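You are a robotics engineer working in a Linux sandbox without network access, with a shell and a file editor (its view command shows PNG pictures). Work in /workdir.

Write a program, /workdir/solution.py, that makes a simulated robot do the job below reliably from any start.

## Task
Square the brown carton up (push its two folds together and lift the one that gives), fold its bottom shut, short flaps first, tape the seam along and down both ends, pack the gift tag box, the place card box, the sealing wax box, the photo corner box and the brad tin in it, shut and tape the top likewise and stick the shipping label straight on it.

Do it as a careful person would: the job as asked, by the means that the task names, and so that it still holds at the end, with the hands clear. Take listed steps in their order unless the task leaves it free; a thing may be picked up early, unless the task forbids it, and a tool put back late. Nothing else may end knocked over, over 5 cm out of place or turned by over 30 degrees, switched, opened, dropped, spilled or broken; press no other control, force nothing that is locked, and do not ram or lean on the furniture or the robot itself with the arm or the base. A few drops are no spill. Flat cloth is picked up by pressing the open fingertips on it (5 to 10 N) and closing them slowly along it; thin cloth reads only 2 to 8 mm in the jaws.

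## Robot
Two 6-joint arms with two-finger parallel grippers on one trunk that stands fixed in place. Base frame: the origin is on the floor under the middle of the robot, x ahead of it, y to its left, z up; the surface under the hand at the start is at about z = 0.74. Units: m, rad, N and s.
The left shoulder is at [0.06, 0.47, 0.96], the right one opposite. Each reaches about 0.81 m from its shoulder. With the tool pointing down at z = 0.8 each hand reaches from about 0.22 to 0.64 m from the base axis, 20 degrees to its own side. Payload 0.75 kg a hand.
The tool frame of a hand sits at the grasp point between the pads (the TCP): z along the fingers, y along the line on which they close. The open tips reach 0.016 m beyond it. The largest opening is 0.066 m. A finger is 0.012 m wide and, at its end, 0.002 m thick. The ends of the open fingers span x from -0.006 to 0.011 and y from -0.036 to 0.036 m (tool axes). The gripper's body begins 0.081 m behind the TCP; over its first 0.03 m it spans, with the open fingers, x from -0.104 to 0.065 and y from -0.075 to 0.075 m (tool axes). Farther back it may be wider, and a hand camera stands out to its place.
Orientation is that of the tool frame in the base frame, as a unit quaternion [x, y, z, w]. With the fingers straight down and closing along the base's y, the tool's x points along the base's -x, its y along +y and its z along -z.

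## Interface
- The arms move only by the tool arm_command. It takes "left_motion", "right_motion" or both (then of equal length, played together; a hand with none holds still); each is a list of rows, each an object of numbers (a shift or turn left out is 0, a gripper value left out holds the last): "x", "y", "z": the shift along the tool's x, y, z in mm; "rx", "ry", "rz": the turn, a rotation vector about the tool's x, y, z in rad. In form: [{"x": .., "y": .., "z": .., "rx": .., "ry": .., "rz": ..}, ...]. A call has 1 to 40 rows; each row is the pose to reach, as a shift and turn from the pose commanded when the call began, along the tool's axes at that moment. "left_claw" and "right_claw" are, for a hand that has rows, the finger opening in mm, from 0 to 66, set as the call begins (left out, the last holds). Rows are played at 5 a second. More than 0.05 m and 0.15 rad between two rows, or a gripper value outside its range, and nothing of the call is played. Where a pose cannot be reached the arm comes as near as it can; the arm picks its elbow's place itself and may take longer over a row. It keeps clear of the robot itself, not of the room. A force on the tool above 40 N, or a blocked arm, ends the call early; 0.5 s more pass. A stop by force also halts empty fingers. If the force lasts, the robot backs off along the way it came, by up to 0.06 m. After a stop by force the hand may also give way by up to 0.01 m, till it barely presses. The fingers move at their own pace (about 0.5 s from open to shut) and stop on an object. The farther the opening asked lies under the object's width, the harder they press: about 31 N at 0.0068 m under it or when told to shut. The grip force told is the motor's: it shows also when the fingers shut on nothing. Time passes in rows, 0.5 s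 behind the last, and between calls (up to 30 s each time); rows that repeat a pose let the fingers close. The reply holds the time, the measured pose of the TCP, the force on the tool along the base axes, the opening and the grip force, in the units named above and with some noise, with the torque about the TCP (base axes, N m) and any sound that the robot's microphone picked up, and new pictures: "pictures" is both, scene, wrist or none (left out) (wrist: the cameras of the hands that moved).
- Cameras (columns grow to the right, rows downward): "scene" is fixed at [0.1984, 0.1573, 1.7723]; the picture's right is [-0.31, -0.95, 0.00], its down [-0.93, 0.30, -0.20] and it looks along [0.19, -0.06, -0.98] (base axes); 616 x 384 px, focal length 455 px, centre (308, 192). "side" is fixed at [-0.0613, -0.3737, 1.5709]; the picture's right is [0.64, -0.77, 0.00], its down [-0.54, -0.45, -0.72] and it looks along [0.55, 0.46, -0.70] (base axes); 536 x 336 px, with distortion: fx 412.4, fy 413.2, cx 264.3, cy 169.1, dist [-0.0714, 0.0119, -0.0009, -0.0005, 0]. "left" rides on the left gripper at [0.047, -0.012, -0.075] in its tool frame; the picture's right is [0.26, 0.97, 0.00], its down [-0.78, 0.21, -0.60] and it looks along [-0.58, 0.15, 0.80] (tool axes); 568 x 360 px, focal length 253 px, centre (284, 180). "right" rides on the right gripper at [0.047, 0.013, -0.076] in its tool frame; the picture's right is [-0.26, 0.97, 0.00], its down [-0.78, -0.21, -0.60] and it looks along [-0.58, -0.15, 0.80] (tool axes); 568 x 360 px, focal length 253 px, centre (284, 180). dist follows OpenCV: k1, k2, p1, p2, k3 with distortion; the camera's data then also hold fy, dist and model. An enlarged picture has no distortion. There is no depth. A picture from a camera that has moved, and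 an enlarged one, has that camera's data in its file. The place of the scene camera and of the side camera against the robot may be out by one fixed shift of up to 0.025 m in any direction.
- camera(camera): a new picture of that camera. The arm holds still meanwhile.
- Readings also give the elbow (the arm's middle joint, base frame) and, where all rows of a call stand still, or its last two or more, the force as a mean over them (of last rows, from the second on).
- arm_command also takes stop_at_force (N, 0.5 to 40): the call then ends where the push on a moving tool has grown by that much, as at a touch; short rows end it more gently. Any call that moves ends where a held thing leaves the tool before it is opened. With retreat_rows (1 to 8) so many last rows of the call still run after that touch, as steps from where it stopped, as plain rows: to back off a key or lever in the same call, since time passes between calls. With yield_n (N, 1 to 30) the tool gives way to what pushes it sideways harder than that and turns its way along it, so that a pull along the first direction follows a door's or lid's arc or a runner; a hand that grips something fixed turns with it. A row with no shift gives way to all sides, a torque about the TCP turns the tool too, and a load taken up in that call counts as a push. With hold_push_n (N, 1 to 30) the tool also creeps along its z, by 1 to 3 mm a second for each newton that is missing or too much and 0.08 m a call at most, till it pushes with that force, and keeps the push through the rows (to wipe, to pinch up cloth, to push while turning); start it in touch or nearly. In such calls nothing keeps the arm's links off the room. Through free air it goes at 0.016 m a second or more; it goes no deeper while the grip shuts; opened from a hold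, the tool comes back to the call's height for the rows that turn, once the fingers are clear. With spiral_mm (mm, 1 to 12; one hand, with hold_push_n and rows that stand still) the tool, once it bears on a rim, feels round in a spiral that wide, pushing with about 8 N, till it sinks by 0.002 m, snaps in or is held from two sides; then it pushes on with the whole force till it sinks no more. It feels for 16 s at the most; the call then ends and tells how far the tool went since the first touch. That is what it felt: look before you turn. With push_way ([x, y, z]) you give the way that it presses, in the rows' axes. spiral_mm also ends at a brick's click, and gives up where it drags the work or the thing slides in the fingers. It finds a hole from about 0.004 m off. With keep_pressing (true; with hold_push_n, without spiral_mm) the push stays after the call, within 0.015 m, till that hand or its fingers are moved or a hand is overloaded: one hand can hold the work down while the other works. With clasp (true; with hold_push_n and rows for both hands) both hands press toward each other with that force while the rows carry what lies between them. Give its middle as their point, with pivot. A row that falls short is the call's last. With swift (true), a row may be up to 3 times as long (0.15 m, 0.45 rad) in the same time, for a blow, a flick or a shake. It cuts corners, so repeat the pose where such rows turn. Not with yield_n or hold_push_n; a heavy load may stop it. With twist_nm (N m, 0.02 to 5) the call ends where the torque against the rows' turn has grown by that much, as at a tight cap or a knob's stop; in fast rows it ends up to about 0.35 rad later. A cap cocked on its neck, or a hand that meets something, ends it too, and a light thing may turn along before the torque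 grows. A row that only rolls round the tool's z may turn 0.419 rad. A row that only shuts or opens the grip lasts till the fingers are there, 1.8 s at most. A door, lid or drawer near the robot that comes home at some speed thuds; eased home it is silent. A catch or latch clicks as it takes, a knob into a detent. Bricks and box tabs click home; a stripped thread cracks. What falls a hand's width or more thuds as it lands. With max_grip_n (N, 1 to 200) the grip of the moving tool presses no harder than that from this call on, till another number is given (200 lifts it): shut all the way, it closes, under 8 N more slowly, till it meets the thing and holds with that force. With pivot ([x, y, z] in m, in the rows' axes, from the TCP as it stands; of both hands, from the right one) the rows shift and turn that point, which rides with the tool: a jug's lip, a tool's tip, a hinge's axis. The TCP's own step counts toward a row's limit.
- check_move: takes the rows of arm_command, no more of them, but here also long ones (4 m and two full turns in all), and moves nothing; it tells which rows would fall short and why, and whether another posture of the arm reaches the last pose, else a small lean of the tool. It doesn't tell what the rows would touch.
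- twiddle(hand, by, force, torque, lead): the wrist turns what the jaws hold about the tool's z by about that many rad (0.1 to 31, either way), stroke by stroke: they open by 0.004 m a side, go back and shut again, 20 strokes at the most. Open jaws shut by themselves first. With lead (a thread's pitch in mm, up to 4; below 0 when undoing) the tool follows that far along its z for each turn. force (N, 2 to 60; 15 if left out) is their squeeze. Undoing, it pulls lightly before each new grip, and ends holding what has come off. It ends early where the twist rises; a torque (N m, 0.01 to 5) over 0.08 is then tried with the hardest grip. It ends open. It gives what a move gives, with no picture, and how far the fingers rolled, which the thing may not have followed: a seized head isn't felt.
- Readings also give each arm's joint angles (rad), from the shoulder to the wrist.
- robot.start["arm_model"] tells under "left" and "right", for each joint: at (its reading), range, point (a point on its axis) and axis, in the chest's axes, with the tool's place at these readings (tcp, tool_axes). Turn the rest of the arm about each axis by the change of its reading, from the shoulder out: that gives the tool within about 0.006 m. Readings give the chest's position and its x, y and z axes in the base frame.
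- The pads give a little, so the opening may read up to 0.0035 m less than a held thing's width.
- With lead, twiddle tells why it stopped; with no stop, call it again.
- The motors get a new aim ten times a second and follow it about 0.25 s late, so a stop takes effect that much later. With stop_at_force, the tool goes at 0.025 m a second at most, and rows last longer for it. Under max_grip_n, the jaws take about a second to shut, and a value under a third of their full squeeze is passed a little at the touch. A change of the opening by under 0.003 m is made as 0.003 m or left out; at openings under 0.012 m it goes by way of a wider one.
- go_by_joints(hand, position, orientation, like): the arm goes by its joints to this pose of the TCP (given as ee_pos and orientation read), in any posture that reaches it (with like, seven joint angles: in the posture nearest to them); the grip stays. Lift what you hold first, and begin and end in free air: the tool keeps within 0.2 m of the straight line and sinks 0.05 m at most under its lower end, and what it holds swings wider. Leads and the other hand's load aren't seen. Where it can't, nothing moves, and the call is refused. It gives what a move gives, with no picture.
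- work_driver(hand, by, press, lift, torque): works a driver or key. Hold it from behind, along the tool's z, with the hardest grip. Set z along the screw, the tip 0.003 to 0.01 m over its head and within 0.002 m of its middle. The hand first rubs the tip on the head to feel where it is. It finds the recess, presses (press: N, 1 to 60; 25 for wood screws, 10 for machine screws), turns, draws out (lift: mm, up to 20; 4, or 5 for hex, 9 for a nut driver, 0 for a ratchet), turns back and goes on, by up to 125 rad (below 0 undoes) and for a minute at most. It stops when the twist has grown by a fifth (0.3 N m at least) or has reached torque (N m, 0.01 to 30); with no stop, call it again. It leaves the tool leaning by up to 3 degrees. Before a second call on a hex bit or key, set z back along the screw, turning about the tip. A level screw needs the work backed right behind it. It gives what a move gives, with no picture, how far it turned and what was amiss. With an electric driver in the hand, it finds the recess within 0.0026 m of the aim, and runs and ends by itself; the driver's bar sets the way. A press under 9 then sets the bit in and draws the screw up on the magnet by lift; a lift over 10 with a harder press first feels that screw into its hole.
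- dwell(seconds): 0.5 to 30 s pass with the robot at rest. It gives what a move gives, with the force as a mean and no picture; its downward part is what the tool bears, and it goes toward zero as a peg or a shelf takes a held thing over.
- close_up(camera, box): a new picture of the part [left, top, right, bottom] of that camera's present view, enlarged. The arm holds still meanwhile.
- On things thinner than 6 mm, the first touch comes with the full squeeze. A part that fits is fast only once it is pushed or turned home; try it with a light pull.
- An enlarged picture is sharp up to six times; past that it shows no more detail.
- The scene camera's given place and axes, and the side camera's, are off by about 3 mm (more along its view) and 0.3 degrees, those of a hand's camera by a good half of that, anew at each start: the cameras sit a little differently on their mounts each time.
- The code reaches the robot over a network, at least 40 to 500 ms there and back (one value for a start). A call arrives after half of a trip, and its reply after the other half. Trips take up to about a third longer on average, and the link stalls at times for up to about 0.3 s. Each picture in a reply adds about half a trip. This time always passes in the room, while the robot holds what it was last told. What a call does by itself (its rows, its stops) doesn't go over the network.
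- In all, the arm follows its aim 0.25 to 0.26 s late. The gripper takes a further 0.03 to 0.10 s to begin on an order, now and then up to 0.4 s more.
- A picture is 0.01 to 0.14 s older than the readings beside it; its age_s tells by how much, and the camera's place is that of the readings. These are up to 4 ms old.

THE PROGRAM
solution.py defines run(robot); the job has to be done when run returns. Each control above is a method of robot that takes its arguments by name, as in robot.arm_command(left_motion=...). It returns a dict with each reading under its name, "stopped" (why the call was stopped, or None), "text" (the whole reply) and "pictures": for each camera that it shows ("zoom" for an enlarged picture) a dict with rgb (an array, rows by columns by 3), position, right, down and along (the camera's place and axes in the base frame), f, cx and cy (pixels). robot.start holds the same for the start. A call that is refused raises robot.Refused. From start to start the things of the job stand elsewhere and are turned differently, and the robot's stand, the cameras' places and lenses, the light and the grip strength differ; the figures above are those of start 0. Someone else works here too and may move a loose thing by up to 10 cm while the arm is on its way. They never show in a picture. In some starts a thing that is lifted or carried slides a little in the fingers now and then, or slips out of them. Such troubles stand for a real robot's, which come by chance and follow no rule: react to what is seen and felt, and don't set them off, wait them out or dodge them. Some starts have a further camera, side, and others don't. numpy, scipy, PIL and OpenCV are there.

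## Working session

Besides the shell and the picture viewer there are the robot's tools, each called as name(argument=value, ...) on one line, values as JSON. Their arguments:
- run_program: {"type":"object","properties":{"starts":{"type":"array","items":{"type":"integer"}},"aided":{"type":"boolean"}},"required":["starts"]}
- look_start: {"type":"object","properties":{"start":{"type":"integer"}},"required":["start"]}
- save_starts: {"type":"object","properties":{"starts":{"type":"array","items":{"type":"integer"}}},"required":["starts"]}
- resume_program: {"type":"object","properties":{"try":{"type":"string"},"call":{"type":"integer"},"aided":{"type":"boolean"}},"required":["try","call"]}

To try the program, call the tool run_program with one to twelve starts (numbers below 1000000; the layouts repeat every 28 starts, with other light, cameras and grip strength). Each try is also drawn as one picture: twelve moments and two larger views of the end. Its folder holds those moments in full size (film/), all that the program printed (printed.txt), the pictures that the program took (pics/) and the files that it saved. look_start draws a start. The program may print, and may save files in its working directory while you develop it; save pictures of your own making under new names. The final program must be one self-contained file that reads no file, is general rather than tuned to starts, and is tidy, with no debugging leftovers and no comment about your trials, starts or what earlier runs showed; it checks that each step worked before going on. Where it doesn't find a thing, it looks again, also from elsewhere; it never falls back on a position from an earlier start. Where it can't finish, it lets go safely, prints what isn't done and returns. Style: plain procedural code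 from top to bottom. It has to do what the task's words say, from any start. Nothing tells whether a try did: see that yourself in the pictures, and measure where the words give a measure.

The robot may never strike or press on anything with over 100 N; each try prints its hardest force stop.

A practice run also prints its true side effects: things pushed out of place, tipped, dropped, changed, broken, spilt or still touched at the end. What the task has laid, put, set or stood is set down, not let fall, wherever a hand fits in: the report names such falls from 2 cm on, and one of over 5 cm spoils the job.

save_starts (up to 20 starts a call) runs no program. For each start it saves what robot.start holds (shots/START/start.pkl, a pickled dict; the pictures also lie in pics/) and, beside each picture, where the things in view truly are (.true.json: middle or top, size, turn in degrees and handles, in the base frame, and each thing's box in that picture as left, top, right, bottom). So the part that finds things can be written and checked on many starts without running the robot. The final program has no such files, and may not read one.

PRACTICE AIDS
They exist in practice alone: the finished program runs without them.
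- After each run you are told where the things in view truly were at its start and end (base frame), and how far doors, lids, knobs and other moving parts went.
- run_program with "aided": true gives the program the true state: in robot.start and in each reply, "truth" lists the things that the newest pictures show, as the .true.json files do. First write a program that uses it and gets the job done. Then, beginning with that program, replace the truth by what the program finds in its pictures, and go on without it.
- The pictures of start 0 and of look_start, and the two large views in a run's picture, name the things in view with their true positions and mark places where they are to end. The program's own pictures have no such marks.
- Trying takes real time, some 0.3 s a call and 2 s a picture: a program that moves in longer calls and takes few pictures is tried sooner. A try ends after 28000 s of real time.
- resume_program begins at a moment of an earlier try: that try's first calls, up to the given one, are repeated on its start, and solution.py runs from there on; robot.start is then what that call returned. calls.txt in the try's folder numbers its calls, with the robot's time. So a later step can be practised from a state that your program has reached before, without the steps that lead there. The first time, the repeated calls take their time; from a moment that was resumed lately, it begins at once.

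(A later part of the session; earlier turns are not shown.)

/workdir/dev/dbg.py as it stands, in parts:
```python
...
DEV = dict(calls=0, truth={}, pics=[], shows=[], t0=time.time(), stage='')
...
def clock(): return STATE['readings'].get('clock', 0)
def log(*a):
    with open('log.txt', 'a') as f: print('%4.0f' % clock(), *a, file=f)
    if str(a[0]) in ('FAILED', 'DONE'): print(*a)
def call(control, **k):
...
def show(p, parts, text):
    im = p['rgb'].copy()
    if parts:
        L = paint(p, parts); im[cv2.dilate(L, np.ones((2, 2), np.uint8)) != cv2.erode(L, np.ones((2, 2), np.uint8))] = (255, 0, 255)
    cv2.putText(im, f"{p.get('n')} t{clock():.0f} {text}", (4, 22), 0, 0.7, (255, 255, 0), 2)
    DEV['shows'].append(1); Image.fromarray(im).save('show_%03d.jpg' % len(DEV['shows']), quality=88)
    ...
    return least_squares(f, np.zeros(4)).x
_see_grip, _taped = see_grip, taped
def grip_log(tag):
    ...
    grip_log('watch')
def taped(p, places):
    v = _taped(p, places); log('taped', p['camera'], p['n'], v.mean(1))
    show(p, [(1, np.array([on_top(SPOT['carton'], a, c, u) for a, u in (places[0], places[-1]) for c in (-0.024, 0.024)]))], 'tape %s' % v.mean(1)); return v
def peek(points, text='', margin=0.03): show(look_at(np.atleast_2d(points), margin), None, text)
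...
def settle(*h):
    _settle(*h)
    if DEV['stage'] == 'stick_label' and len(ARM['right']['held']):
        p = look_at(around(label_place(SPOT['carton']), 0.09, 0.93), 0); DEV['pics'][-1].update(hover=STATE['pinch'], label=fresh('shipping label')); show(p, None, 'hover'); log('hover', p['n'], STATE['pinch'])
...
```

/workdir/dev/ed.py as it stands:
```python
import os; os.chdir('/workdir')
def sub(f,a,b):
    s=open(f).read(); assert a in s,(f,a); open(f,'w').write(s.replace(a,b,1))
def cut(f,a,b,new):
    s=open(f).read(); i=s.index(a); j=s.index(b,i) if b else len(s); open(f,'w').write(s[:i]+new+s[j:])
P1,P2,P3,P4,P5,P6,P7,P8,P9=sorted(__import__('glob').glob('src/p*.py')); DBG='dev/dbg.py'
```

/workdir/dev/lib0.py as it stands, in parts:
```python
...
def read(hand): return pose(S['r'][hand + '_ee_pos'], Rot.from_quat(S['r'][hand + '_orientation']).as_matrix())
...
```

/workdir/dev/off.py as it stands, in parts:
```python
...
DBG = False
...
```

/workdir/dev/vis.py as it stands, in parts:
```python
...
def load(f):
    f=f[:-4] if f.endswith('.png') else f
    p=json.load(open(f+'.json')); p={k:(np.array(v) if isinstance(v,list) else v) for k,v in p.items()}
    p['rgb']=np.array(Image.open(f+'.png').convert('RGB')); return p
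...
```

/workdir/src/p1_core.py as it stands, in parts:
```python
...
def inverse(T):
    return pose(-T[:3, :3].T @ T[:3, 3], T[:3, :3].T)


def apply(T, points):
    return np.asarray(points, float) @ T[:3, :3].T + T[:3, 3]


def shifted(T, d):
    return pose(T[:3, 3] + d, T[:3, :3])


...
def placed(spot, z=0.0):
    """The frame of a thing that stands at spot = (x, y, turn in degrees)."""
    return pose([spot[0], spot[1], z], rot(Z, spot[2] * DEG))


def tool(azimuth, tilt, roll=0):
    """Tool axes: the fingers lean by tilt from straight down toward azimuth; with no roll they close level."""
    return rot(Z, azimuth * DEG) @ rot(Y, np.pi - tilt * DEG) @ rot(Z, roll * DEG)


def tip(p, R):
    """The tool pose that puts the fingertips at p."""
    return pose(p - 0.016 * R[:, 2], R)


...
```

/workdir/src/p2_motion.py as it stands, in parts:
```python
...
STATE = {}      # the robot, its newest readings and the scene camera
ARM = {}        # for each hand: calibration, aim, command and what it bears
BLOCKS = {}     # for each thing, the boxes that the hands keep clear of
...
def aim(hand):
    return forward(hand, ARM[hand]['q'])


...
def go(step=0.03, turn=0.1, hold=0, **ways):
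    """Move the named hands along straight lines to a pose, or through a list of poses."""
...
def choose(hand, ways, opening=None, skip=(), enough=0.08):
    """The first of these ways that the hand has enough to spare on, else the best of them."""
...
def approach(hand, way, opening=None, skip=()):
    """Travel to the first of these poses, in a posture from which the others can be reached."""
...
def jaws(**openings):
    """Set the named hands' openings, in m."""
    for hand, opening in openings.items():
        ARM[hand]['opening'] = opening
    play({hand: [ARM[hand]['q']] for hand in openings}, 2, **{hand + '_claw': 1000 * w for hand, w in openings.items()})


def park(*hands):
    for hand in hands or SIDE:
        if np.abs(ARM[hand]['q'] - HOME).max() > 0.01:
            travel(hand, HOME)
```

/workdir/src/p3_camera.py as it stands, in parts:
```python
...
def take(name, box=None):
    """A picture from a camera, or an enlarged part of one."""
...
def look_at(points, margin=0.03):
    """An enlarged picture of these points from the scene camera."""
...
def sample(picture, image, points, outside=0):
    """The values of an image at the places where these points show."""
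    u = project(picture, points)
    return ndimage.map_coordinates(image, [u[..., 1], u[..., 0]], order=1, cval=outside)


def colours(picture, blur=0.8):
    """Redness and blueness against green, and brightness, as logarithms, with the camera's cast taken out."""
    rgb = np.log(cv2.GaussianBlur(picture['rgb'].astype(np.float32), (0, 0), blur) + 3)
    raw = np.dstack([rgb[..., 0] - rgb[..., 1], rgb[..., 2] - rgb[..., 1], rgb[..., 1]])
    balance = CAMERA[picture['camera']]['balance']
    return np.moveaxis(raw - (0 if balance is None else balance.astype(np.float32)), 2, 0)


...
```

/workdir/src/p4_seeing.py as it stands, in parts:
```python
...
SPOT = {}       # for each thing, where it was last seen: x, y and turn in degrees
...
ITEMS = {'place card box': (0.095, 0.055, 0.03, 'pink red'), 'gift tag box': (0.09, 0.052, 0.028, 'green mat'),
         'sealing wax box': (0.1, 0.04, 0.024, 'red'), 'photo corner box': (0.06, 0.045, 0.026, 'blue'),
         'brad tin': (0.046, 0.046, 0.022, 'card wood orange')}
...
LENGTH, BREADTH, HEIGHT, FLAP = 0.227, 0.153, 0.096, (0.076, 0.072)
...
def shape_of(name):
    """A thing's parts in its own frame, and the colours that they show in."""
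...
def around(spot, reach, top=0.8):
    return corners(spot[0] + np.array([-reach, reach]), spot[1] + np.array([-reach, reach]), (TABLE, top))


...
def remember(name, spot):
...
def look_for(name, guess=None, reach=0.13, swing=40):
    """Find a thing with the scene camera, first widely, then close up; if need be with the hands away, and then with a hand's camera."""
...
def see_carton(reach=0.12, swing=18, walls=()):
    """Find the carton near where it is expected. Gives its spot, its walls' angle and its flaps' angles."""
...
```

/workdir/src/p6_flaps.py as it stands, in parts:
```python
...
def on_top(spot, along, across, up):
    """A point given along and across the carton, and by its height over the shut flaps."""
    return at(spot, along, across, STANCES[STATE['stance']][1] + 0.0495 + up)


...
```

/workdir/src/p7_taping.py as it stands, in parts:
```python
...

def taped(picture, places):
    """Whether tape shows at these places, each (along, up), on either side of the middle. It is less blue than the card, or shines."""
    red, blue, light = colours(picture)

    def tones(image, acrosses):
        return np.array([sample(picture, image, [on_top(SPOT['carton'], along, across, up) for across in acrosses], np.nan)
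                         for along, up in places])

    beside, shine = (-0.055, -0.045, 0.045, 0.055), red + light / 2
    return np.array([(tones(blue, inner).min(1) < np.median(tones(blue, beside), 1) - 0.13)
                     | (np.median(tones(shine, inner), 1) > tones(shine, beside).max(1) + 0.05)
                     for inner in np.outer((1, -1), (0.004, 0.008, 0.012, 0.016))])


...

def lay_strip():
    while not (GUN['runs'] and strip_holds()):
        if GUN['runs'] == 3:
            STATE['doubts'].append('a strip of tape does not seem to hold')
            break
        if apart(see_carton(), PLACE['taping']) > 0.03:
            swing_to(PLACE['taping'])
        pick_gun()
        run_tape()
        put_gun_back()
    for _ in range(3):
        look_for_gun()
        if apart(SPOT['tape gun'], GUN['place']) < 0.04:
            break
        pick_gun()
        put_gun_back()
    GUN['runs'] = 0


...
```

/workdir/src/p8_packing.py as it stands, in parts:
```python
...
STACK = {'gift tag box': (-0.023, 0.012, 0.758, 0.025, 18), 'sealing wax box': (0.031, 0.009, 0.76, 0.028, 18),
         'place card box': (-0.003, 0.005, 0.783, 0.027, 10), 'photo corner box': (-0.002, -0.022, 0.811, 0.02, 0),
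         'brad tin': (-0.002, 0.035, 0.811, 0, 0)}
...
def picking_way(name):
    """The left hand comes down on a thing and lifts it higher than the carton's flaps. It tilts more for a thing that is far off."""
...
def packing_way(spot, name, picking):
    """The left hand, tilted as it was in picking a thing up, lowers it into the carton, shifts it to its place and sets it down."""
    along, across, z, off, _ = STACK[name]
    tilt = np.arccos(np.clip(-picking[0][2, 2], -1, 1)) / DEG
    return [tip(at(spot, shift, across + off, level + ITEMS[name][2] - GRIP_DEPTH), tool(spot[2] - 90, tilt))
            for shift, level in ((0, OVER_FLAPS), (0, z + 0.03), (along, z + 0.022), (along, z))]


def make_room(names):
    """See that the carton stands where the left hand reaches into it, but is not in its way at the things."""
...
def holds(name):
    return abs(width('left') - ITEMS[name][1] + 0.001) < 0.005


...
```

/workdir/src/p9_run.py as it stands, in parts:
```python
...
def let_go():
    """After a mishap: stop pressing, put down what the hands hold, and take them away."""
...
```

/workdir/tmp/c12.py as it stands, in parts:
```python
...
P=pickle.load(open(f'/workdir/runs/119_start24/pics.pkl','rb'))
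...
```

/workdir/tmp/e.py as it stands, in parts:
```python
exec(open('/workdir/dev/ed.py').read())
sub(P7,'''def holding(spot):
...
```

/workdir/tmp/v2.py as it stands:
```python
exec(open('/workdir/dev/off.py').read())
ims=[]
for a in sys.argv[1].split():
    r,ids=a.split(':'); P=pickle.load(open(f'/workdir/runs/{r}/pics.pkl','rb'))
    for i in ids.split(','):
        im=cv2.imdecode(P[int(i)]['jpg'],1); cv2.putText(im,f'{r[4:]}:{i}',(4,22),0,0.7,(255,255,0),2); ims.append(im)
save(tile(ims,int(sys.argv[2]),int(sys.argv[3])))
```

View /workdir/tmp/a.png

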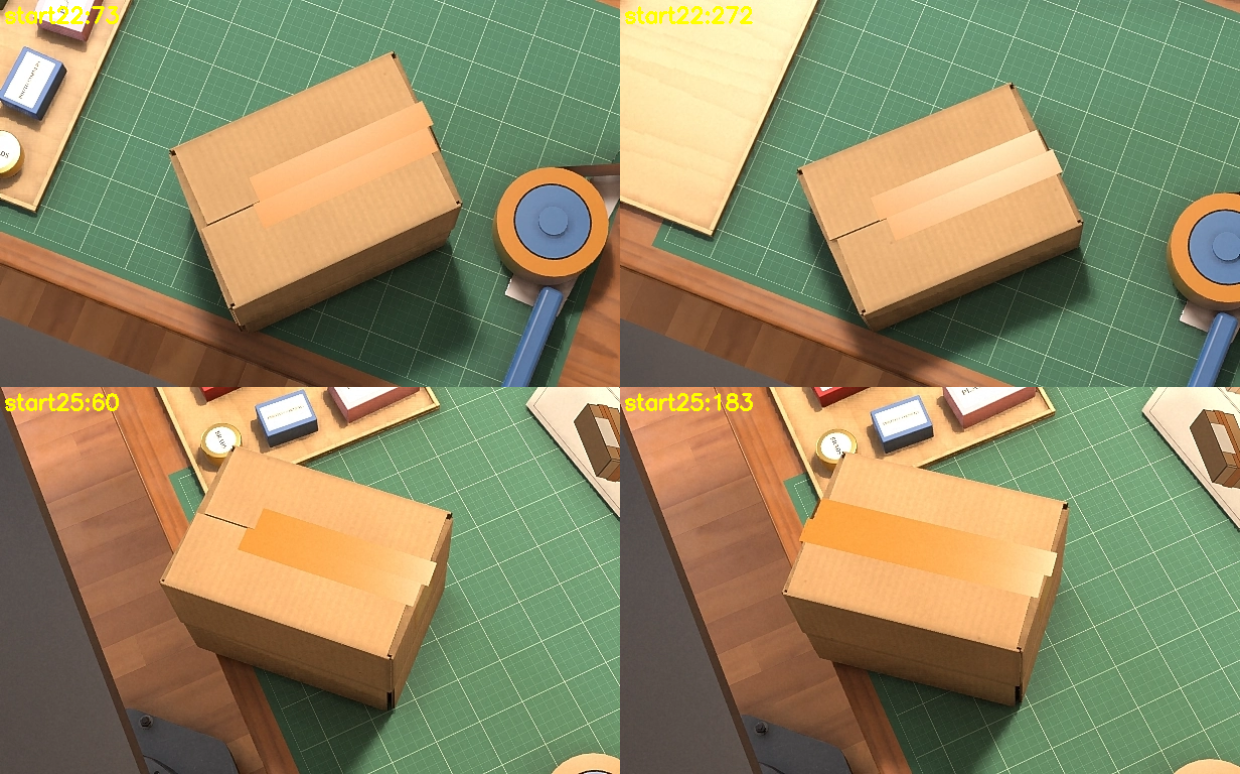

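```bash
cd /workdir; cat > tmp/u2.py <<'E'
exec(open('/workdir/dev/off.py').read())
import re
D=[]
for d in sorted(glob.glob('/workdir/runs/11[6-9]_*')):
    run=d.split('/')[-1]
    try: L=open(d+'/log.txt').read(); P=pickle.load(open(d+'/pics.pkl','rb'))
    except Exception: continue
    ns=[int(n) for n in re.findall(r'taped scene (\d+)',L)]
    if not ns: continue
    f=(sorted(glob.glob(d+'/marks/*.pkl')) or [L.split()[2]])[-1]
    for k,v in pickle.load(open(f,'rb'))[0].items(): globals()[k].update(v)
    for n in ns:
        p=P[n]; p['rgb']=cv2.imdecode(p['jpg'],1); SPOT.update(p['spots']); STATE['stance']='inverted' if p['stage'] in('lay_strip','lay_strip2') else 'upright'
        C=colours(p)
        al=np.arange(-0.105,0.106,0.01); ac=np.arange(-0.06,0.0601,0.004)
        G=np.array([[sample(p,c,[on_top(SPOT['carton'],a,b,0) for b in ac],np.nan) for a in al] for c in C])
        D.append((run,n,p['stage'],G))
pickle.dump(D,open('/workdir/tmp/tape.pkl','wb')); print(len(D))
E
python3 tmp/u2.py; cat > tmp/u3.py <<'E'
import pickle,numpy as np
np.set_printoptions(precision=2,suppress=True,linewidth=220)
D=pickle.load(open('/workdir/tmp/tape.pkl','rb')); ac=np.arange(-0.06,0.0601,0.004)
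seen=set()
for run,n,st,G in D:
    if (run,st) in seen or st not in('lay_strip','lay_strip3'): continue
    seen.add((run,st))
    o=[]
    for s in (1,-1):
        inner=np.median(G[:,:,(s*ac>0.003)&(s*ac<0.017)],2); out=np.median(G[:,:,(s*ac>0.037)&(s*ac<0.057)],2)
        o.append(np.linalg.norm(inner-out,axis=0))
    o=np.min(o,0)
    print(run[:3],run[9:],n,'tape min',np.sort(o[:13])[:3],'bare',o[-4:])
E
python3 tmp/u3.py
```

```text
109
116 0 59 tape min [0.52 0.53 0.54] bare [0.01 0.01 0.01 0.05]
116 0 152 tape min [0.52 0.53 0.53] bare [0.01 0.01 0.01 0.02]
116 1 54 tape min [0.32 0.33 0.35] bare [0.01 0.   0.01 0.01]
116 1 147 tape min [0.25 0.26 0.27] bare [0.01 0.01 0.01 0.01]
116 10 55 tape min [0.31 0.33 0.33] bare [0.01 0.01 0.01 0.02]
116 12 58 tape min [0.38 0.38 0.39] bare [0.01 0.01 0.01 0.02]
116 12 152 tape min [0.31 0.32 0.32] bare [0.02 0.01 0.01 0.01]
116 13 54 tape min [0.37 0.37 0.37] bare [0.01 0.02 0.01 0.01]
116 13 151 tape min [0.23 0.23 0.24] bare [0.03 0.02 0.02 0.03]
116 18 55 tape min [0.49 0.5  0.52] bare [0.   0.01 0.   0.02]
116 18 170 tape min [0.4  0.4  0.41] bare [0.01 0.01 0.01 0.01]
116 19 62 tape min [0.44 0.45 0.45] bare [0.01 0.01 0.   0.03]
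116 2 55 tape min [0.4  0.4  0.42] bare [0.01 0.01 0.02 0.04]
116 2 151 tape min [0.29 0.31 0.31] bare [0.03 0.01 0.01 0.02]
116 5 58 tape min [0.37 0.4  0.41] bare [0.02 0.01 0.   0.01]
116 5 151 tape min [0.32 0.32 0.33] bare [0.01 0.01 0.01 0.03]
116 6 57 tape min [0.26 0.29 0.31] bare [0.01 0.01 0.   0.02]
116 8 54 tape min [0.09 0.11 0.11] bare [0.01 0.01 0.   0.02]
116 8 217 tape min [0.11 0.11 0.13] bare [0.01 0.01 0.02 0.01]
116 9 57 tape min [0.36 0.37 0.37] bare [0.   0.   0.01 0.03]
116 9 175 tape min [0.22 0.23 0.23] bare [0.01 0.01 0.01 0.02]
119 16 58 tape min [0.28 0.28 0.29] bare [0.02 0.   0.01 0.02]
119 16 151 tape min [0.24 0.24 0.25] bare [0.01 0.02 0.02 0.01]
119 17 55 tape min [0.46 0.48 0.48] bare [0.02 0.01 0.01 0.02]
119 17 202 tape min [0.4  0.44 0.44] bare [0.02 0.01 0.01 0.01]
119 19 58 tape min [0.45 0.46 0.46] bare [0.01 0.01 0.   0.01]
119 20 57 tape min [0.48 0.48 0.49] bare [0.01 0.02 0.   0.01]
119 20 155 tape min [0.4  0.41 0.43] bare [0.   0.01 0.   0.02]
119 21 54 tape min [0.45 0.46 0.46] bare [0.01 0.04 0.02 0.02]
119 21 241 tape min [0.38 0.39 0.4 ] bare [0.02 0.02 0.01 0.02]
119 22 73 tape min [0.03 0.04 0.05] bare [0.01 0.01 0.01 0.02]
119 22 272 tape min [0.16 0.17 0.2 ] bare [0.02 0.01 0.01 0.02]
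119 23 68 tape min [0.52 0.54 0.55] bare [0.01 0.01 0.01 0.02]
119 23 159 tape min [0.48 0.48 0.49] bare [0.01 0.01 0.02 0.02]
119 24 131 tape min [0.19 0.21 0.21] bare [0.02 0.01 0.   0.01]
119 24 222 tape min [0.07 0.08 0.08] bare [0.01 0.01 0.01 0.01]
119 25 60 tape min [0.02 0.06 0.08] bare [0.01 0.01 0.01 0.04]
119 26 54 tape min [0.43 0.43 0.44] bare [0.   0.01 0.01 0.01]
119 26 147 tape min [0.38 0.38 0.39] bare [0.02 0.01 0.01 0.01]
119 27 57 tape min [0.5  0.52 0.53] bare [0.01 0.01 0.01 0.01]
119 9 57 tape min [0.36 0.36 0.37] bare [0.   0.01 0.01 0.02]
119 9 148 tape min [0.22 0.23 0.23] bare [0.02 0.01 0.01 0.01]
```

```bash
cd /workdir; cat > tmp/u4.py <<'E'
exec(open('/workdir/dev/off.py').read())
import re
D=[]
ac=np.arange(-0.06,0.0601,0.004)
for d in sorted(glob.glob('/workdir/runs/11[6-9]_*')):
    run=d.split('/')[-1]
    try: L=open(d+'/log.txt').read(); P=pickle.load(open(d+'/pics.pkl','rb'))
    except Exception: continue
    ns=[(int(n),'seam') for n in re.findall(r'taped scene (\d+)',L)]+[(int(n),'wall') for n in re.findall(r'taped right (\d+)',L)]
    ns+=[(int(n),'open') for n in re.findall(r'MARK lay_strip3? call.*\n *\d+ carton (\d+)',L)]
    if not ns: continue
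    f=(sorted(glob.glob(d+'/marks/*.pkl')) or [L.split()[2]])[-1]
    for k,v in pickle.load(open(f,'rb'))[0].items(): globals()[k].update(v)
    for n,kind in ns:
        p=P[n]; p['rgb']=cv2.imdecode(p['jpg'],1); SPOT.update(p['spots']); STATE['stance']='inverted' if p['stage'] in('lay_strip','lay_strip2') else 'upright'
        C=colours(p)
        pl=[(-LENGTH/2,u) for u in np.r_[np.arange(-0.032,-0.007,0.004),-0.07,-0.066]] if kind=='wall' else [(a,0) for a in np.arange(-0.105,0.106,0.01)]
        G=np.array([[sample(p,c,[on_top(SPOT['carton'],a,b,u) for b in ac],np.nan) for a,u in pl] for c in C])
        D.append((run,n,p['stage'],kind,G))
pickle.dump(D,open('/workdir/tmp/tape.pkl','wb')); print(len(D))
E
python3 tmp/u4.py; cat > tmp/u3.py <<'E'
import pickle,numpy as np
np.set_printoptions(precision=2,suppress=True,linewidth=220)
D=pickle.load(open('/workdir/tmp/tape.pkl','rb')); ac=np.arange(-0.06,0.0601,0.004)
def dd(G,s):
    inner=np.median(G[:,:,(s*ac>0.003)&(s*ac<0.017)],2); out=np.median(G[:,:,(s*ac>0.037)&(s*ac<0.057)],2); return inner-out
for kind in ('seam','open'):
    print(kind); R=[]
    for run,n,st,k,G in D:
        if k!=kind: continue
        d=np.array([dd(G,s)[:,:13] for s in (1,-1)])
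        R.append(np.r_[np.median(d,2).ravel()])
    R=np.array(R)
    print(R[np.argsort(R[:,2])][::(5 if kind=='seam' else 2)])
E
python3 tmp/u3.py
```

```text
261
seam
[[ 0.2  -0.48 -0.18  0.2  -0.47 -0.12]
 [ 0.18 -0.45 -0.17  0.16 -0.43 -0.11]
 [ 0.19 -0.47 -0.16  0.17 -0.44 -0.1 ]
 [ 0.21 -0.48 -0.15  0.21 -0.49 -0.17]
 [ 0.18 -0.38 -0.15  0.17 -0.36 -0.07]
 [ 0.2  -0.47 -0.14  0.21 -0.49 -0.16]
 [ 0.18 -0.32 -0.14  0.17 -0.32 -0.07]
 [ 0.18 -0.43 -0.14  0.18 -0.42 -0.13]
 [ 0.18 -0.47 -0.13  0.18 -0.47 -0.14]
 [ 0.17 -0.28 -0.13  0.17 -0.28 -0.08]
 [ 0.16 -0.35 -0.12  0.14 -0.33 -0.05]
 [ 0.16 -0.27 -0.11  0.14 -0.23 -0.03]
 [ 0.18 -0.31 -0.11  0.18 -0.31 -0.12]
 [ 0.17 -0.28 -0.1   0.17 -0.29 -0.11]
 [ 0.15 -0.21 -0.09  0.14 -0.21 -0.03]
 [ 0.07 -0.15 -0.06  0.01 -0.14 -0.01]
 [ 0.14 -0.22 -0.05  0.15 -0.22 -0.08]
 [ 0.07 -0.24 -0.04  0.07 -0.24 -0.01]
 [ 0.    0.02  0.06  0.01  0.02  0.07]
 [-0.03  0.06  0.08 -0.04  0.06  0.14]
 [ 0.03  0.07  0.13  0.04  0.05  0.11]
 [-0.12  0.13  0.19 -0.12  0.13  0.19]]
open
[[ 0.06 -0.07 -1.07 -0.01 -0.08 -0.52]
 [ 0.12 -0.1  -1.04 -0.02  0.02 -0.06]
 [ 0.11 -0.16 -1.03 -0.02 -0.07 -0.46]
 [ 0.1  -0.06 -0.95 -0.06  0.06  0.31]
 [ 0.06 -0.09 -0.93 -0.04  0.02 -0.38]
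 [ 0.11 -0.11 -0.88 -0.05  0.06  0.14]
 [ 0.09 -0.09 -0.86 -0.02  0.01 -0.07]
 [ 0.1  -0.1  -0.83 -0.04  0.02  0.02]
 [ 0.08 -0.08 -0.81 -0.05  0.1   0.16]
 [ 0.06 -0.12 -0.79 -0.06  0.02 -0.14]
 [ 0.08 -0.07 -0.79 -0.02  0.03  0.02]
 [ 0.1  -0.09 -0.78 -0.02  0.03  0.01]
 [-0.03 -0.07 -0.76 -0.02  0.02  0.02]
 [ 0.1   0.   -0.76 -0.05  0.03  0.15]
 [ 0.03 -0.01 -0.73 -0.07  0.1  -0.01]
 [ 0.05 -0.06 -0.73 -0.07  0.07  0.05]
 [ 0.07 -0.08 -0.72 -0.04 -0.03 -0.3 ]
 [ 0.05 -0.07 -0.7  -0.03 -0.01 -0.2 ]
 [ 0.03 -0.01 -0.68 -0.04  0.03  0.08]
 [ 0.07 -0.08 -0.65 -0.08  0.07  0.16]
 [-0.01 -0.   -0.6  -0.06  0.06 -0.18]
 [ 0.13 -0.09 -0.48 -0.   -0.    0.03]]
```

```bash
cd /workdir; cat > tmp/u3.py <<'E'
import pickle,numpy as np
np.set_printoptions(precision=2,suppress=True,linewidth=220)
D=pickle.load(open('/workdir/tmp/tape.pkl','rb')); ac=np.arange(-0.06,0.0601,0.004)
def dd(G,s):
    inner=np.median(G[:,:,(s*ac>0.003)&(s*ac<0.017)],2); out=np.median(G[:,:,(s*ac>0.037)&(s*ac<0.057)],2); return inner-out
for kind in ('seam','open'):
    R=[]
    for run,n,st,k,G in D:
        if k!=kind: continue
        d=np.array([dd(G,s)[:,:13] for s in (1,-1)])
        R.append(((np.linalg.norm(d,axis=1)>0.045)&(d[:,2]>-0.33)).all(0).mean())
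    print(kind,np.sort(R)[:8],np.sort(R)[-5:])
R=[]
for run,n,st,k,G in D:
    if k!='wall': continue
    d=np.array([dd(G,s) for s in (1,-1)])
    R.append((np.sort(np.nanmin(d[:,1,:7],0))[-2],run[:3]+run[9:],n,np.nanmin(d[:,1],0)))
R.sort(key=lambda r:-r[0])
for r in R[:16]: print(r[1:])
E
python3 tmp/u3.py 2>/dev/null
```

```text
seam [0.85 0.85 0.85 0.85 0.85 0.85 0.85 0.85] [1. 1. 1. 1. 1.]
open [0. 0. 0. 0. 0. 0. 0. 0.] [0.08 0.08 0.08 0.08 0.08]
('11921', 135, array([-0.55, -0.54, -0.55, -0.19,  0.01,  0.02,  0.02, -0.02, -0.03], dtype=float32))
('11927', 58, array([ 0.02,  0.02, -0.  ,  0.01,  0.01,  0.01, -0.06,  0.01, -0.02], dtype=float32))
('11921', 159, array([-0.49, -0.51, -0.51, -0.24, -0.02,  0.  ,  0.01, -0.01, -0.01], dtype=float32))
('1168', 55, array([ 0.  ,  0.01, -0.  , -0.01, -0.  , -0.01,  0.  ,  0.01,  0.01], dtype=float32))
('1168', 135, array([-0.55, -0.56, -0.6 , -0.26, -0.04,  0.  ,  0.01, -0.02, -0.02], dtype=float32))
('11917', 91, array([-0.  , -0.  , -0.  , -0.  , -0.01,  0.  , -0.02, -0.01, -0.01], dtype=float32))
('1169', 58, array([-0.45, -0.44, -0.43, -0.16, -0.01,  0.01, -0.01, -0.01, -0.02], dtype=float32))
('11921', 103, array([-0.44, -0.42, -0.47, -0.25, -0.01, -0.01,  0.  , -0.  , -0.05], dtype=float32))
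('11921', 55, array([-0.02, -0.03, -0.04, -0.03, -0.01, -0.  , -0.01, -0.02, -0.04], dtype=float32))
('11917', 115, array([-0.44, -0.47, -0.46, -0.3 , -0.02, -0.01, -0.01, -0.04, -0.03], dtype=float32))
('1168', 159, array([-0.54, -0.57, -0.53, -0.2 , -0.03, -0.02,  0.01, -0.  , -0.03], dtype=float32))
('11921', 79, array([-0.03, -0.02, -0.02, -0.04, -0.03, -0.02, -0.01, -0.02, -0.04], dtype=float32))
('11917', 139, array([-0.49, -0.49, -0.48, -0.25, -0.03, -0.02, -0.  ,  0.01, -0.  ], dtype=float32))
('11921', 183, array([-0.46, -0.46, -0.52, -0.23, -0.05,  0.04, -0.02,  0.01,  0.  ], dtype=float32))
('1168', 111, array([-0.59, -0.57, -0.56, -0.24, -0.03, -0.03,  0.01, -0.02, -0.03], dtype=float32))
('11923', 101, array([-0.39, -0.36, -0.34, -0.33, -0.25, -0.24, -0.23, -0.04, -0.04], dtype=float32))
```

```bash
cd /workdir; python3 - <<'E'
exec(open('/workdir/dev/ed.py').read())
cut(P7,"def taped(picture, places):","def lay_strip():",'''def contrast(picture, places):
    """How much redder, bluer and lighter the carton is near its middle than beside it: for both sides, at each (along, up)."""
    def tones(acrosses):
        points = np.array([[on_top(SPOT['carton'], along, across, up) for across in acrosses] for along, up in places])
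        return np.median([sample(picture, image, points, np.nan) for image in colours(picture)], axis=2)

    return np.array([tones(side * np.linspace(0.004, 0.016, 4)) - tones(side * np.linspace(0.04, 0.056, 5)) for side in (1, -1)])


def strip_holds():
    """Look at the strip: on the seam with the scene camera, on the end wall with the right hand's.

    Tape is less blue than the card, unless it shines; the gap between open flaps is dark."""
    spot = see_carton()
    seam = contrast(look_at(around(spot, 0.13, 0.91), 0), [(along, 0) for along in np.arange(-0.105, 0.02, 0.01)])
    views = [[tip(on_top(spot, 0.0003 * turn - 0.16, -0.0007 * turn, 0.03), tool(spot[2] - turn, tilt))]
             for turn in (0, 25, 50) for tilt in (25, 10)]
    approach('right', choose('right', views, 0.066), 0.066)
    wall = contrast(take('right'), [(-LENGTH / 2, up) for up in np.arange(-0.032, -0.007, 0.004)])
    park('right')
    on_seam = (np.linalg.norm(seam, axis=1) > 0.045) & (seam[:, 2] > -0.33)
    return on_seam.all(0).mean() > 0.65 and (wall[:, 1] < -0.13).any(0).mean() > 0.8


''')
sub(DBG,"_see_grip, _taped = see_grip, taped","_see_grip, _contrast = see_grip, contrast")
sub(DBG,"""def taped(p, places):
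    v = _taped(p, places); log(""","""def contrast(p, places):
    c = _contrast(p, places); v = (np.linalg.norm(c, axis=1) > 0.045) & (c[:, 2] > -0.33) if p['camera'] == 'scene' else c[:, 1] < -0.13; log(""")
sub(DBG,"'tape %s' % v.mean(1)); return v","'tape %s' % v.mean(1)); return c")
E
./lg 119_start19 '' 150 | tail -22 | cut -c1-200; cat tmp/k3.py | head -30; cat dev/lay.py | head -20
```

```text
1031 carton 204 upright [445 -84] 88.0 [93  0  4  0  0] m0.66 d [2 1] {'bb': 90, 'fb': 90, 'lb': 95, 'lw': 87, 'rb': 95}
1046 carton 205 upright [372  16] 92.4 [93  0  2 -2  0] m0.81 d [2 1] 
1050 gift tag box left 206 [619 288] -2.2 m0.79
1058 STOP arm_command stopped in row 8 (left hand): the held thing left the tool; the commanded p l [644 288 889] F[-8  3 -2] r [ 255 -696 1017] F[-1 
1064 gift tag box scene 207 [709 276] -18.0 m0.69
1064 gift tag box scene 208 [708 276] -17.5 m0.70
1070 carton 209 upright [372  16] 92.4 [93  0 -8 -2  0] m0.65 d [0 0] {'bb': 90, 'fb': 90, 'lb': 94, 'lw': 87, 'rb': 94}
1088 carton 210 upright [394  13] 70.8 [94  0  0 -4  4] m0.82 d [ 2 -6] 
1088 FAILED pack pack Failed the left hand cannot reach [0.72 0.27 0.85] ['pack:1976', 'pack_one:1932', 'approach:496']
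1089 gift tag box scene 211 [708 276] -17.0 m0.70
1089 gift tag box scene 212 [709 276] -17.0 m0.70
1094 carton 213 upright [396  18] 71.3 [93  0  4 -4  0] m0.68 d [1 4] {'bb': 90, 'fb': 90, 'lb': 94, 'lw': 87, 'rb': 94}
1108 carton 214 upright [378  26] 91.1 [94 -2  1 -1  0] m0.78 d [-2 -1] 
1108 FAILED pack pack Failed the left hand cannot reach [0.72 0.27 0.85] ['pack:1976', 'pack_one:1932', 'approach:496']
1108 gift tag box scene 215 [708 276] -17.0 m0.70
1108 gift tag box scene 216 [709 276] -17.0 m0.70
1114 carton 217 upright [380  26] 91.1 [ 94   0 -10  -2   0] m0.64 d [2 0] {'bb': 90, 'fb': 90, 'lb': 94, 'lw': 87, 'rb': 94}
1128 carton 218 upright [401  23] 70.4 [93  0  1 -4  2] m0.81 d [ 1 -4] 
1128 FAILED pack pack Failed the left hand cannot reach [0.72 0.27 0.85] ['pack:1976', 'pack_one:1932', 'approach:496']
1129 gift tag box scene 219 [711 276] -17.0 m0.69
1129 gift tag box scene 220 [710 277] -17.0 m0.70
1129 FAILED pack pack Failed the left hand cannot reach [0.73 0.27 0.85] ['pack:1976', 'pack_one:1932', 'approach:496']
exec(open('/workdir/dev/lay.py').read())
for i in range(28):
    D=layout(i); o=[]
    for n in STACK:
        if n not in SPOT: continue
        t=time.time(); w=picking_way(n); tilt=np.arccos(-w[0][2,2].clip(-1,1))/DEG; s=spare('left',w,min(0.066,ITEMS[n][1]+0.016),(n,'tray','table'))
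        if abs(tilt-STACK[n][4])>1 or s<0.04: o.append('%s t%.0f %.2f (%.2fs)'%(n[:5],tilt,s,time.time()-t))
    if o: print(i,' | '.join(o))
exec(open('/workdir/dev/off.py').read())
import json
def truth(i):
    D={}
    for f in glob.glob(f'/workdir/shots/{i}/pics/*.true.json'):
        d=json.load(open(f)); D.update({t['name']:t for t in (d if isinstance(d,list) else d['things'])})
    return D
def layout(i):
    "fill SPOT/BLOCKS from the truth of a saved start"
    D=truth(i); BLOCKS.clear(); SPOT.clear(); PLACE.clear(); STATE['taped']=False
    BLOCKS['table'] = [((0.9, 0, 0), 0.8, 2.0, TABLE)]
    BLOCKS['trunk'] = [((-0.2, 0, 0), 0.37, 0.62, 0.833)] + [((*s[:2], 0), 0.075, 0.075, 1.0) for s in SHOULDER.values()]
    if 'order tray' not in D:
        c=np.mean([D[n]['centre'] for n in ITEMS if n in D],0); D['order tray']=dict(centre=c,yaw=0)
    if 'blue tape gun' not in D:
        c=D['order tray']['centre']; r=np.random.RandomState(i); D['blue tape gun']=dict(yaw=r.uniform(-15,15),handles=[[c[0]-0.085+r.uniform(-.02,.02),c[1]-0.615+r.uniform(-.015,.015),0.769]])
    g=D['blue tape gun']; h=np.array(g['handles'][0]); R=frame(-Z,-heading(g['yaw'])); remember('tape gun',np.r_[(h+R@[0.106-0.235,0.06-0.033,0])[:2],g['yaw']])
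    t=D['order tray']; remember('tray',np.r_[t['centre'][:2],wrap(t['yaw'],90)])
    l=D.get('shipping label')
    if l: remember('label',np.r_[l['centre'][:2],wrap(l['yaw']+90*(l['size'][1]>l['size'][0]),180)])
```

```bash
cd /workdir; awk '$1>=1049 && $1<=1064' runs/119_start19/moves.txt | cut -c1-120; ./lg 119_start19 '' 150 | grep -E "FAILED|grip.*F" | cut -c1-100 | awk 'NR%6==1' | head -12; grep -h "held thing left" runs/11[6-9]_*/log.txt | awk '$1>700' | grep -v " 8[0-9][0-9]\] F.* r \[[ 0-9-]* 8[0-9][0-9]\]" | cut -c1-200 | head -20; python3 tmp/v2.py "119_start19:206,208,209" 3 500
```

```text
1050.3 667 l [644 287 841] err [ 1.3 -2.1  0.3] push [0. 0. 0.] F [-17.   6.   0.] w66.0
1052.4 669 l [644 287 761] err [-2.2 -2.1 -0.4] push [0. 0. 0.] F [ 4. -2.  4.] w66.0
1053.5 670 l [644 287 761] err [ 1.2  0.6 -0.1] push [0. 0. 0.] F [-17.   6.   2.] w66.0
1055.0 671 l [644 287 761] err [ 2.6  1.3 -0.6] push [0. 0. 0.] F [-3.  1.  3.] w50.2
1059.7 674 l [644 287 961] err [-0.4 -0.7  3.9] push [0. 0. 0.] F [-13.   3.  -7.] w0.0
1059.7 674 l [644 287 961] err [-0.4 -0.7  3.9] push [0. 0. 0.] F [-13.   3.  -7.] w0.0
1061.4 675 l [644 287 961] err [-0.3 -1.4  5.2] push [0. 0. 0.] F [ 6. -2.  1.] w66.0
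1062.2 676 l [644 287 961] err [ 0.1 -1.6  5.4] push [0. 0. 0.] F [ 6. -2.  2.] w66.0
 287 grip 40 F28 seat [ 3.2 -0.  -0.1  0.8] w22.0 roller [-398  190  -90] true [1.  0.7 2.  2.3] [-4
 361 grip 53 F28 seat [ 3.2 -0.   2.2  1.7] w21.8 roller [-409  199  -87] true [0.7 0.9 5.  2.9] [-4
 470 grip 83 F28 seat [ 1.   0.  -0.8  4.2] w22.0 roller [-348   20  108] true [-0.  -0.4  1.9  3.3]
 536 grip 103 F28 seat [ 1.5 -0.   0.3  2.7] w22.0 roller [-432  152  -84] true [0.2 0.6 3.1 3.1] [-
 687 grip 126 F28 seat [-0.8  0.  -2.4  2.8] w22.0 roller [-50 137 126] true [-1.2  0.7  0.2  3.5] [
 788 grip 156 F28 seat [-0.4  0.   0.3  2.8] w22.0 roller [-392  200  -88] true [-1.5  0.7  2.8  3.5
 855 grip 175 F28 seat [ 1.3  0.  -2.4  3.2] w22.0 roller [-32 135 126] true [0.1 0.1 0.8 3.9] [-35 
1088 FAILED pack pack Failed the left hand cannot reach [0.72 0.27 0.85] ['pack:1976', 'pack_one:193
 933 STOP arm_command stopped in row 5 (left hand): the held thing left the tool; the commanded p l [392 240 843] F[0 1 1] r [ 263 -698 1015] F[0 1 0]
1058 STOP arm_command stopped in row 8 (left hand): the held thing left the tool; the commanded p l [644 288 889] F[-8  3 -2] r [ 255 -696 1017] F[-1  1 -1]
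1023 STOP go_by_joints stopped (right hand): the held thing left the tool; the commanded pose is n l [332   2 847] F[0 2 3] r [ 591 -219 1146] F[2 0 1]
```

View /workdir/tmp/a.png

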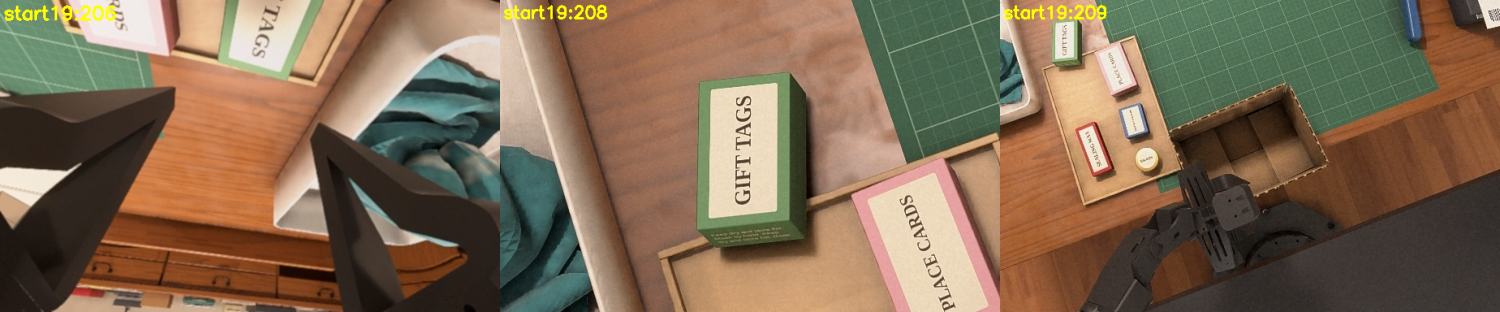

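```bash
cd /workdir; ./lg 119_start19 '' 150 | grep -E "gift|FAILED|taped|offsets" | cut -c1-130 | head -30; python3 - <<'E'
import glob,re
import numpy as np
for d in sorted(glob.glob('runs/11[6-9]_*')):
    try: L=[l for l in open(d+'/moves.txt') if ' l [' in l]
    except Exception: continue
    out=[]
    V=[list(map(float,re.findall(r'-?\d+\.?\d*',l))) for l in L]
    for i,v in enumerate(V[1:-1],1):
        if 754<v[4]<765 and v[3]>150 and 30<v[-1]<56 and V[i-1][-1]>v[-1]+8 and V[i+1][4]>900:
            out.append(f'{v[2]:.0f}:{v[-1]:.1f}>{V[i+1][-1]:.1f}')
    if out: print(d[5:],' '.join(out))
E
```

```text
  62 offsets [ 1.   0.1  0.3 -2.9  1.4  1.1] [ 2.   0.2  0.  -6.4 -1.1  0.1] mat [ 0.586 -0.099]
 377 taped scene 58 [1. 1.]
 382 taped right 59 [1. 1.]
 707 taped scene 133 [1. 1.]
 712 taped right 134 [1. 1.]
 737 FAILED lay_strip2 lay_strip Failed the tape gun has slid in the hand ['lay_strip:1872', 'pick_gun:1750', 'check_grip:1715']
 759 taped scene 149 [1. 1.]
 763 taped right 150 [1. 1.]
1025 gift tag box scene 202 [619 289] -2.5 m0.71
1025 gift tag box scene 203 [619 288] -3.0 m0.68
1050 gift tag box left 206 [619 288] -2.2 m0.79
1064 gift tag box scene 207 [709 276] -18.0 m0.69
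1064 gift tag box scene 208 [708 276] -17.5 m0.70
1088 FAILED pack pack Failed the left hand cannot reach [0.72 0.27 0.85] ['pack:1976', 'pack_one:1932', 'approach:496']
1089 gift tag box scene 211 [708 276] -17.0 m0.70
1089 gift tag box scene 212 [709 276] -17.0 m0.70
1108 FAILED pack pack Failed the left hand cannot reach [0.72 0.27 0.85] ['pack:1976', 'pack_one:1932', 'approach:496']
1108 gift tag box scene 215 [708 276] -17.0 m0.70
1108 gift tag box scene 216 [709 276] -17.0 m0.70
1128 FAILED pack pack Failed the left hand cannot reach [0.72 0.27 0.85] ['pack:1976', 'pack_one:1932', 'approach:496']
1129 gift tag box scene 219 [711 276] -17.0 m0.69
1129 gift tag box scene 220 [710 277] -17.0 m0.70
1129 FAILED pack pack Failed the left hand cannot reach [0.73 0.27 0.85] ['pack:1976', 'pack_one:1932', 'approach:496']
116_start0 556:49.9>49.9 424:39.2>39.2 552:53.2>53.2 435:42.9>42.9 336:44.7>44.7
116_start1 544:50.2>50.2 412:39.3>39.3 548:53.3>53.3 431:43.0>43.0 332:44.7>44.7
116_start10 639:49.9>49.9 507:39.1>39.1
116_start12 543:49.9>49.9 411:39.0>39.0 545:53.3>53.3 428:43.0>43.0 405:44.6>44.5
116_start13 597:50.0>50.0 465:39.2>39.2 599:53.3>53.3 482:42.9>42.9 382:44.8>44.8
116_start18 369:49.8>49.8 507:39.1>39.1 375:53.2>53.2 477:42.9>42.9 537:44.8>44.8
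116_start19 642:50.2>50.2 510:39.2>39.2
116_start2 525:49.9>49.9 393:39.0>39.0 507:53.1>53.1 413:42.9>42.9 316:44.8>44.8
116_start5 538:50.2>50.2 406:39.4>39.4 539:53.7>53.7 422:43.2>43.2 323:44.8>44.8
116_start6 606:49.9>49.9 474:39.0>39.0 608:53.1>53.1 489:42.9>42.9
116_start8 600:49.9>49.9 468:39.1>39.1 602:53.3>53.3 485:43.0>43.0 385:44.6>44.6
116_start9 603:49.8>49.8 471:39.1>39.1 607:53.2>53.2 489:42.8>42.8 392:44.7>0.0 394:44.7>44.7
119_start16 541:49.9>49.9 409:39.1>39.1 546:53.2>53.2 429:43.0>43.0 330:44.7>44.7
119_start17 590:50.5>50.5 517:39.4>39.4 595:53.6>53.6 478:43.4>43.4 378:45.0>45.0
119_start19 644:50.2>0.0
119_start20 559:50.3>50.3 455:39.1>39.1 589:53.4>53.4 472:43.2>43.2 373:44.9>44.9
119_start21 580:49.8>49.8 448:39.0>39.0 587:53.2>53.2 470:42.8>42.8 373:44.6>44.6
119_start22 541:50.0>50.0 409:39.2>39.2 543:53.2>53.2 426:42.8>42.8 328:44.8>44.8
119_start23 546:49.9>49.9 414:39.1>39.1 548:53.3>53.3 430:43.0>43.0 331:44.9>44.9
119_start24 593:48.6>48.6 461:38.8>38.8 594:53.2>53.2 477:43.0>43.0 378:44.8>44.8
119_start25 599:50.2>50.2 467:39.1>39.1 602:53.4>53.4 482:43.1>43.1
119_start26 552:50.1>50.1 420:39.0>39.0 552:53.4>53.4 435:43.0>43.0 336:44.6>44.6
119_start27 593:50.0>50.0 461:39.0>39.0 592:53.2>53.2 474:42.9>42.9 375:44.6>44.6
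119_start9 603:49.8>49.8 471:39.1>39.1 607:53.2>53.2 489:42.8>42.8 392:44.7>44.7
```

```bash
cd /workdir; cat > tmp/extra.py <<'E'
def experiment():
    DEV['stage']='x'
    names=list(STACK); park()
    make_room(names)
    n=0
    while names and n<90:
        name=names[n%len(names)]; n+=1
        try:
            if n<6 or n%7==0: park(); 
            look_for(name)
            breadth=ITEMS[name][1]
            over, down, up = STATE['picking'] = picking_way(name)
            approach('left', STATE['picking'], min(0.066, breadth + 0.016))
            go(0.015, left=down); settle('left'); jaws(left=0)
            if not holds(name):
                log('missed',name); jaws(left=0.066); go(left=up); names.remove(name); continue
            t0=clock(); before=SPOT[name]; ph='lift'
            go(0.02, left=up)
            if holds(name):
                ph='carry'; del BLOCKS[name]
                ARM['left']['held'] = apply(inverse(down) @ placed(SPOT[name]), shape_of(name)[0][0][1])
                way = packing_way(SPOT['carton'], name, STATE['picking'])
                approach('left', way)
                show(take('left'),None,name) if n<0 else None
            if holds(name):
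                ph='back'; approach('left',[up,down])
            if holds(name):
                ph='down'; go(0.015,left=down)
            ok=holds(name)
            ARM['left']['held']=np.zeros((0,3)); jaws(left=min(0.066,breadth+0.016)); go(left=shifted(aim('left'),max(0.01,0.96-aim('left')[2,3])*Z)); remember(name,before); park('left')
            if not ok:
                p=look_at(around(before,0.2),0); t=DEV['truth'].get(name)
                log('SLIP',n,name,ph,'t0 %.1f'%t0,np.round(before,3),p['n'],{k:v for k,v in (t or {}).items() if k in('centre','size','yaw','when','tilt','top')},DEV['calls']); names.remove(name)
        except Failed as e:
            log('FAILED',name,e); names.remove(name); let_go()
    log('DONE',n)
E
./mk; ./mc 119_start19 | tr ' ' '\n' | grep pack; ./mc 119_start22 | tr ' ' '\n' | grep pack;  ./mc 119_start9 | tr ' ' '\n' | grep pack; ./mc 119_start27 | tr ' ' '\n' | grep pack
```

```text
pack:649
pack:786
pack:380
pack:464
```

resume_program(try="119_start19", call=649, aided=true)

```text
start 19: the program ran to its end; ended at 2768 s after 1039 calls; force stops 0; side effects: none; picture: runs/125_start19/film.png
truly, at the start (base frame, m): brown carton middle [0.495, -0.027, 0.742], turned -82.0 degrees; gift tag box middle [0.62, 0.29, 0.759], turned -93.0 degrees; brown carton inside top [0.453, -0.033, 0.818], turned -82.0 degrees; place card box middle [0.62, 0.2, 0.76], turned -87.0 degrees; sealing wax box middle [0.485, 0.29, 0.757], turned -87.0 degrees; photo corner box middle [0.51, 0.2, 0.758], turned -93.0 degrees; brad tin middle [0.43, 0.2, 0.756], turned -90.0 degrees; shipping label middle [0.486, -0.547, 0.815], turned -97.0 degrees; order tray middle [0.535, 0.245, 0.745], turned -90.0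 degrees; brown carton back bottom flap middle [0.43, -0.187, 0.751], turned to 0.0 degrees (shut 90.0, open 0.0); brown carton left bottom flap middle [0.408, -0.004, 0.748], turned to 0.0 degrees (shut 90.0, open 0.0); brown carton front bottom flap middle [0.409, -0.039, 0.742], turned to 0.0 degrees (shut 90.0, open 0.0); brown carton left wall middle [0.49, 0.008, 0.748], turned to 2.0 degrees (shut 90.0, open 0.0); brown carton back wall middle [0.516, -0.175, 0.751], turned to 178.0 degrees (shut 90.0, open 0.0); brown carton left top flap middle [0.571, 0.02, 0.748], turned to 0.0 degrees (shut 90.0, open 0.0); brown carton front top flap middle [0.58, -0.015, 0.742], turned to 0.0 degrees (shut 90.0, open 0.0)
truly, at the end (base frame, m): brown carton middle [0.297, 0.012, 0.79], turned 93.0 degrees; gift tag box middle [0.7, 0.285, 0.762], turned -95.0 degrees; brown carton inside top [0.373, 0.016, 0.748], turned 93.0 degrees; place card box middle [0.607, 0.234, 0.76], turned -89.0 degrees; sealing wax box middle [0.498, 0.312, 0.757], turned -91.0 degrees; photo corner box middle [0.519, 0.226, 0.758], turned -89.0 degrees; brad tin middle [0.449, 0.209, 0.756], turned -92.0 degrees; shipping label middle [0.486, -0.547, 0.815], turned -97.0 degrees; label feeder middle [0.512, -0.55, 0.777], turned -97.0 degrees
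truly, parts that move: brown carton back bottom flap turns from 90 (shut) to 0 (open) degrees: 0 at the start, -1.5 to 90.6 on the way, 90.3 at the end; brown carton left bottom flap turns from 90 (shut) to 0 (open) degrees: 0 at the start, 0 to 163.5 on the way, 94.3 at the end; brown carton front bottom flap turns from 90 (shut) to 0 (open) degrees: 0 at the start, -1.5 to 90.5 on the way, 90.4 at the end; brown carton left wall turns from 90 (shut) to 0 (open) degrees: 2 at the start, 2 to 122.9 on the way, 87.4 at the end; brown carton back wall turns from 90 (shut) to 0 (open) degrees: 178 at the start, 57.1 to 178 on the way, 92.6 at the end; brown carton left top flap turns from 90 (shut) to 0 (open) degrees: 0 at the start, 0 to 1.2 on the way, 1.1 at the end; brown carton front top flap turns from 90 (shut) to 0 (open) degrees: 0 at the start, -0.1 to 1.8 on the way, -0.1 at the end; brown carton back top flap turns from 90 (shut) to 0 (open) degrees: 0 at the start, -0.1 to 2.1 on the way, 0.3 at the end
DONE 73
```

```bash
cd /workdir; grep -E "SLIP|STOP|FAILED|missed|heard" runs/125_start19/log.txt | cut -c1-260
```

```text
1057 STOP arm_command stopped in row 8 (left hand): the held thing left the tool; the commanded p l [642 286 885] F[-7  3 -2] r [ 255 -696 1017] F[-1  1  0]
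1064 SLIP 1 gift tag box lift t0 1054.4 [ 0.619  0.288 -3.   ] 4 {'centre': [0.699, 0.285, 0.762], 'size': [0.052, 0.09, 0.028], 'yaw': -95.0, 'tilt': 10, 'when': 677} 677
1286 missed photo corner box
2178 STOP arm_command stopped in row 5 (left hand): the held thing left the tool; the commanded p l [451 208 852] F[ 7 -5  2] r [ 255 -695 1016] F[0 1 1]
2185 SLIP 48 brad tin lift t0 2175.6 [0.451 0.209 8.   ] 99 {'centre': [0.449, 0.209, 0.756], 'size': [0.046, 0.046, 0.022], 'yaw': -92.0, 'tilt': 0, 'when': 1337} 1337
2462 STOP arm_command stopped in row 5 (left hand): the held thing left the tool; the commanded p l [626 232 857] F[-5  2 -1] r [ 255 -695 1016] F[1 1 0]
2469 SLIP 60 place card box lift t0 2459.9 [0.599 0.232 1.5  ] 124 {'centre': [0.607, 0.234, 0.76], 'size': [0.055, 0.095, 0.03], 'yaw': -89.0, 'tilt': 0, 'when': 1510} 1510
2761 STOP arm_command stopped in row 5 (left hand): the held thing left the tool; the commanded p l [520 309 850] F[3 0 1] r [ 255 -695 1016] F[0 0 0]
2768 SLIP 73 sealing wax box lift t0 2758.6 [ 0.492  0.311 -2.25 ] 151 {'centre': [0.498, 0.312, 0.757], 'size': [0.04, 0.1, 0.024], 'yaw': -91.0, 'tilt': 0, 'when': 1689} 1689
```

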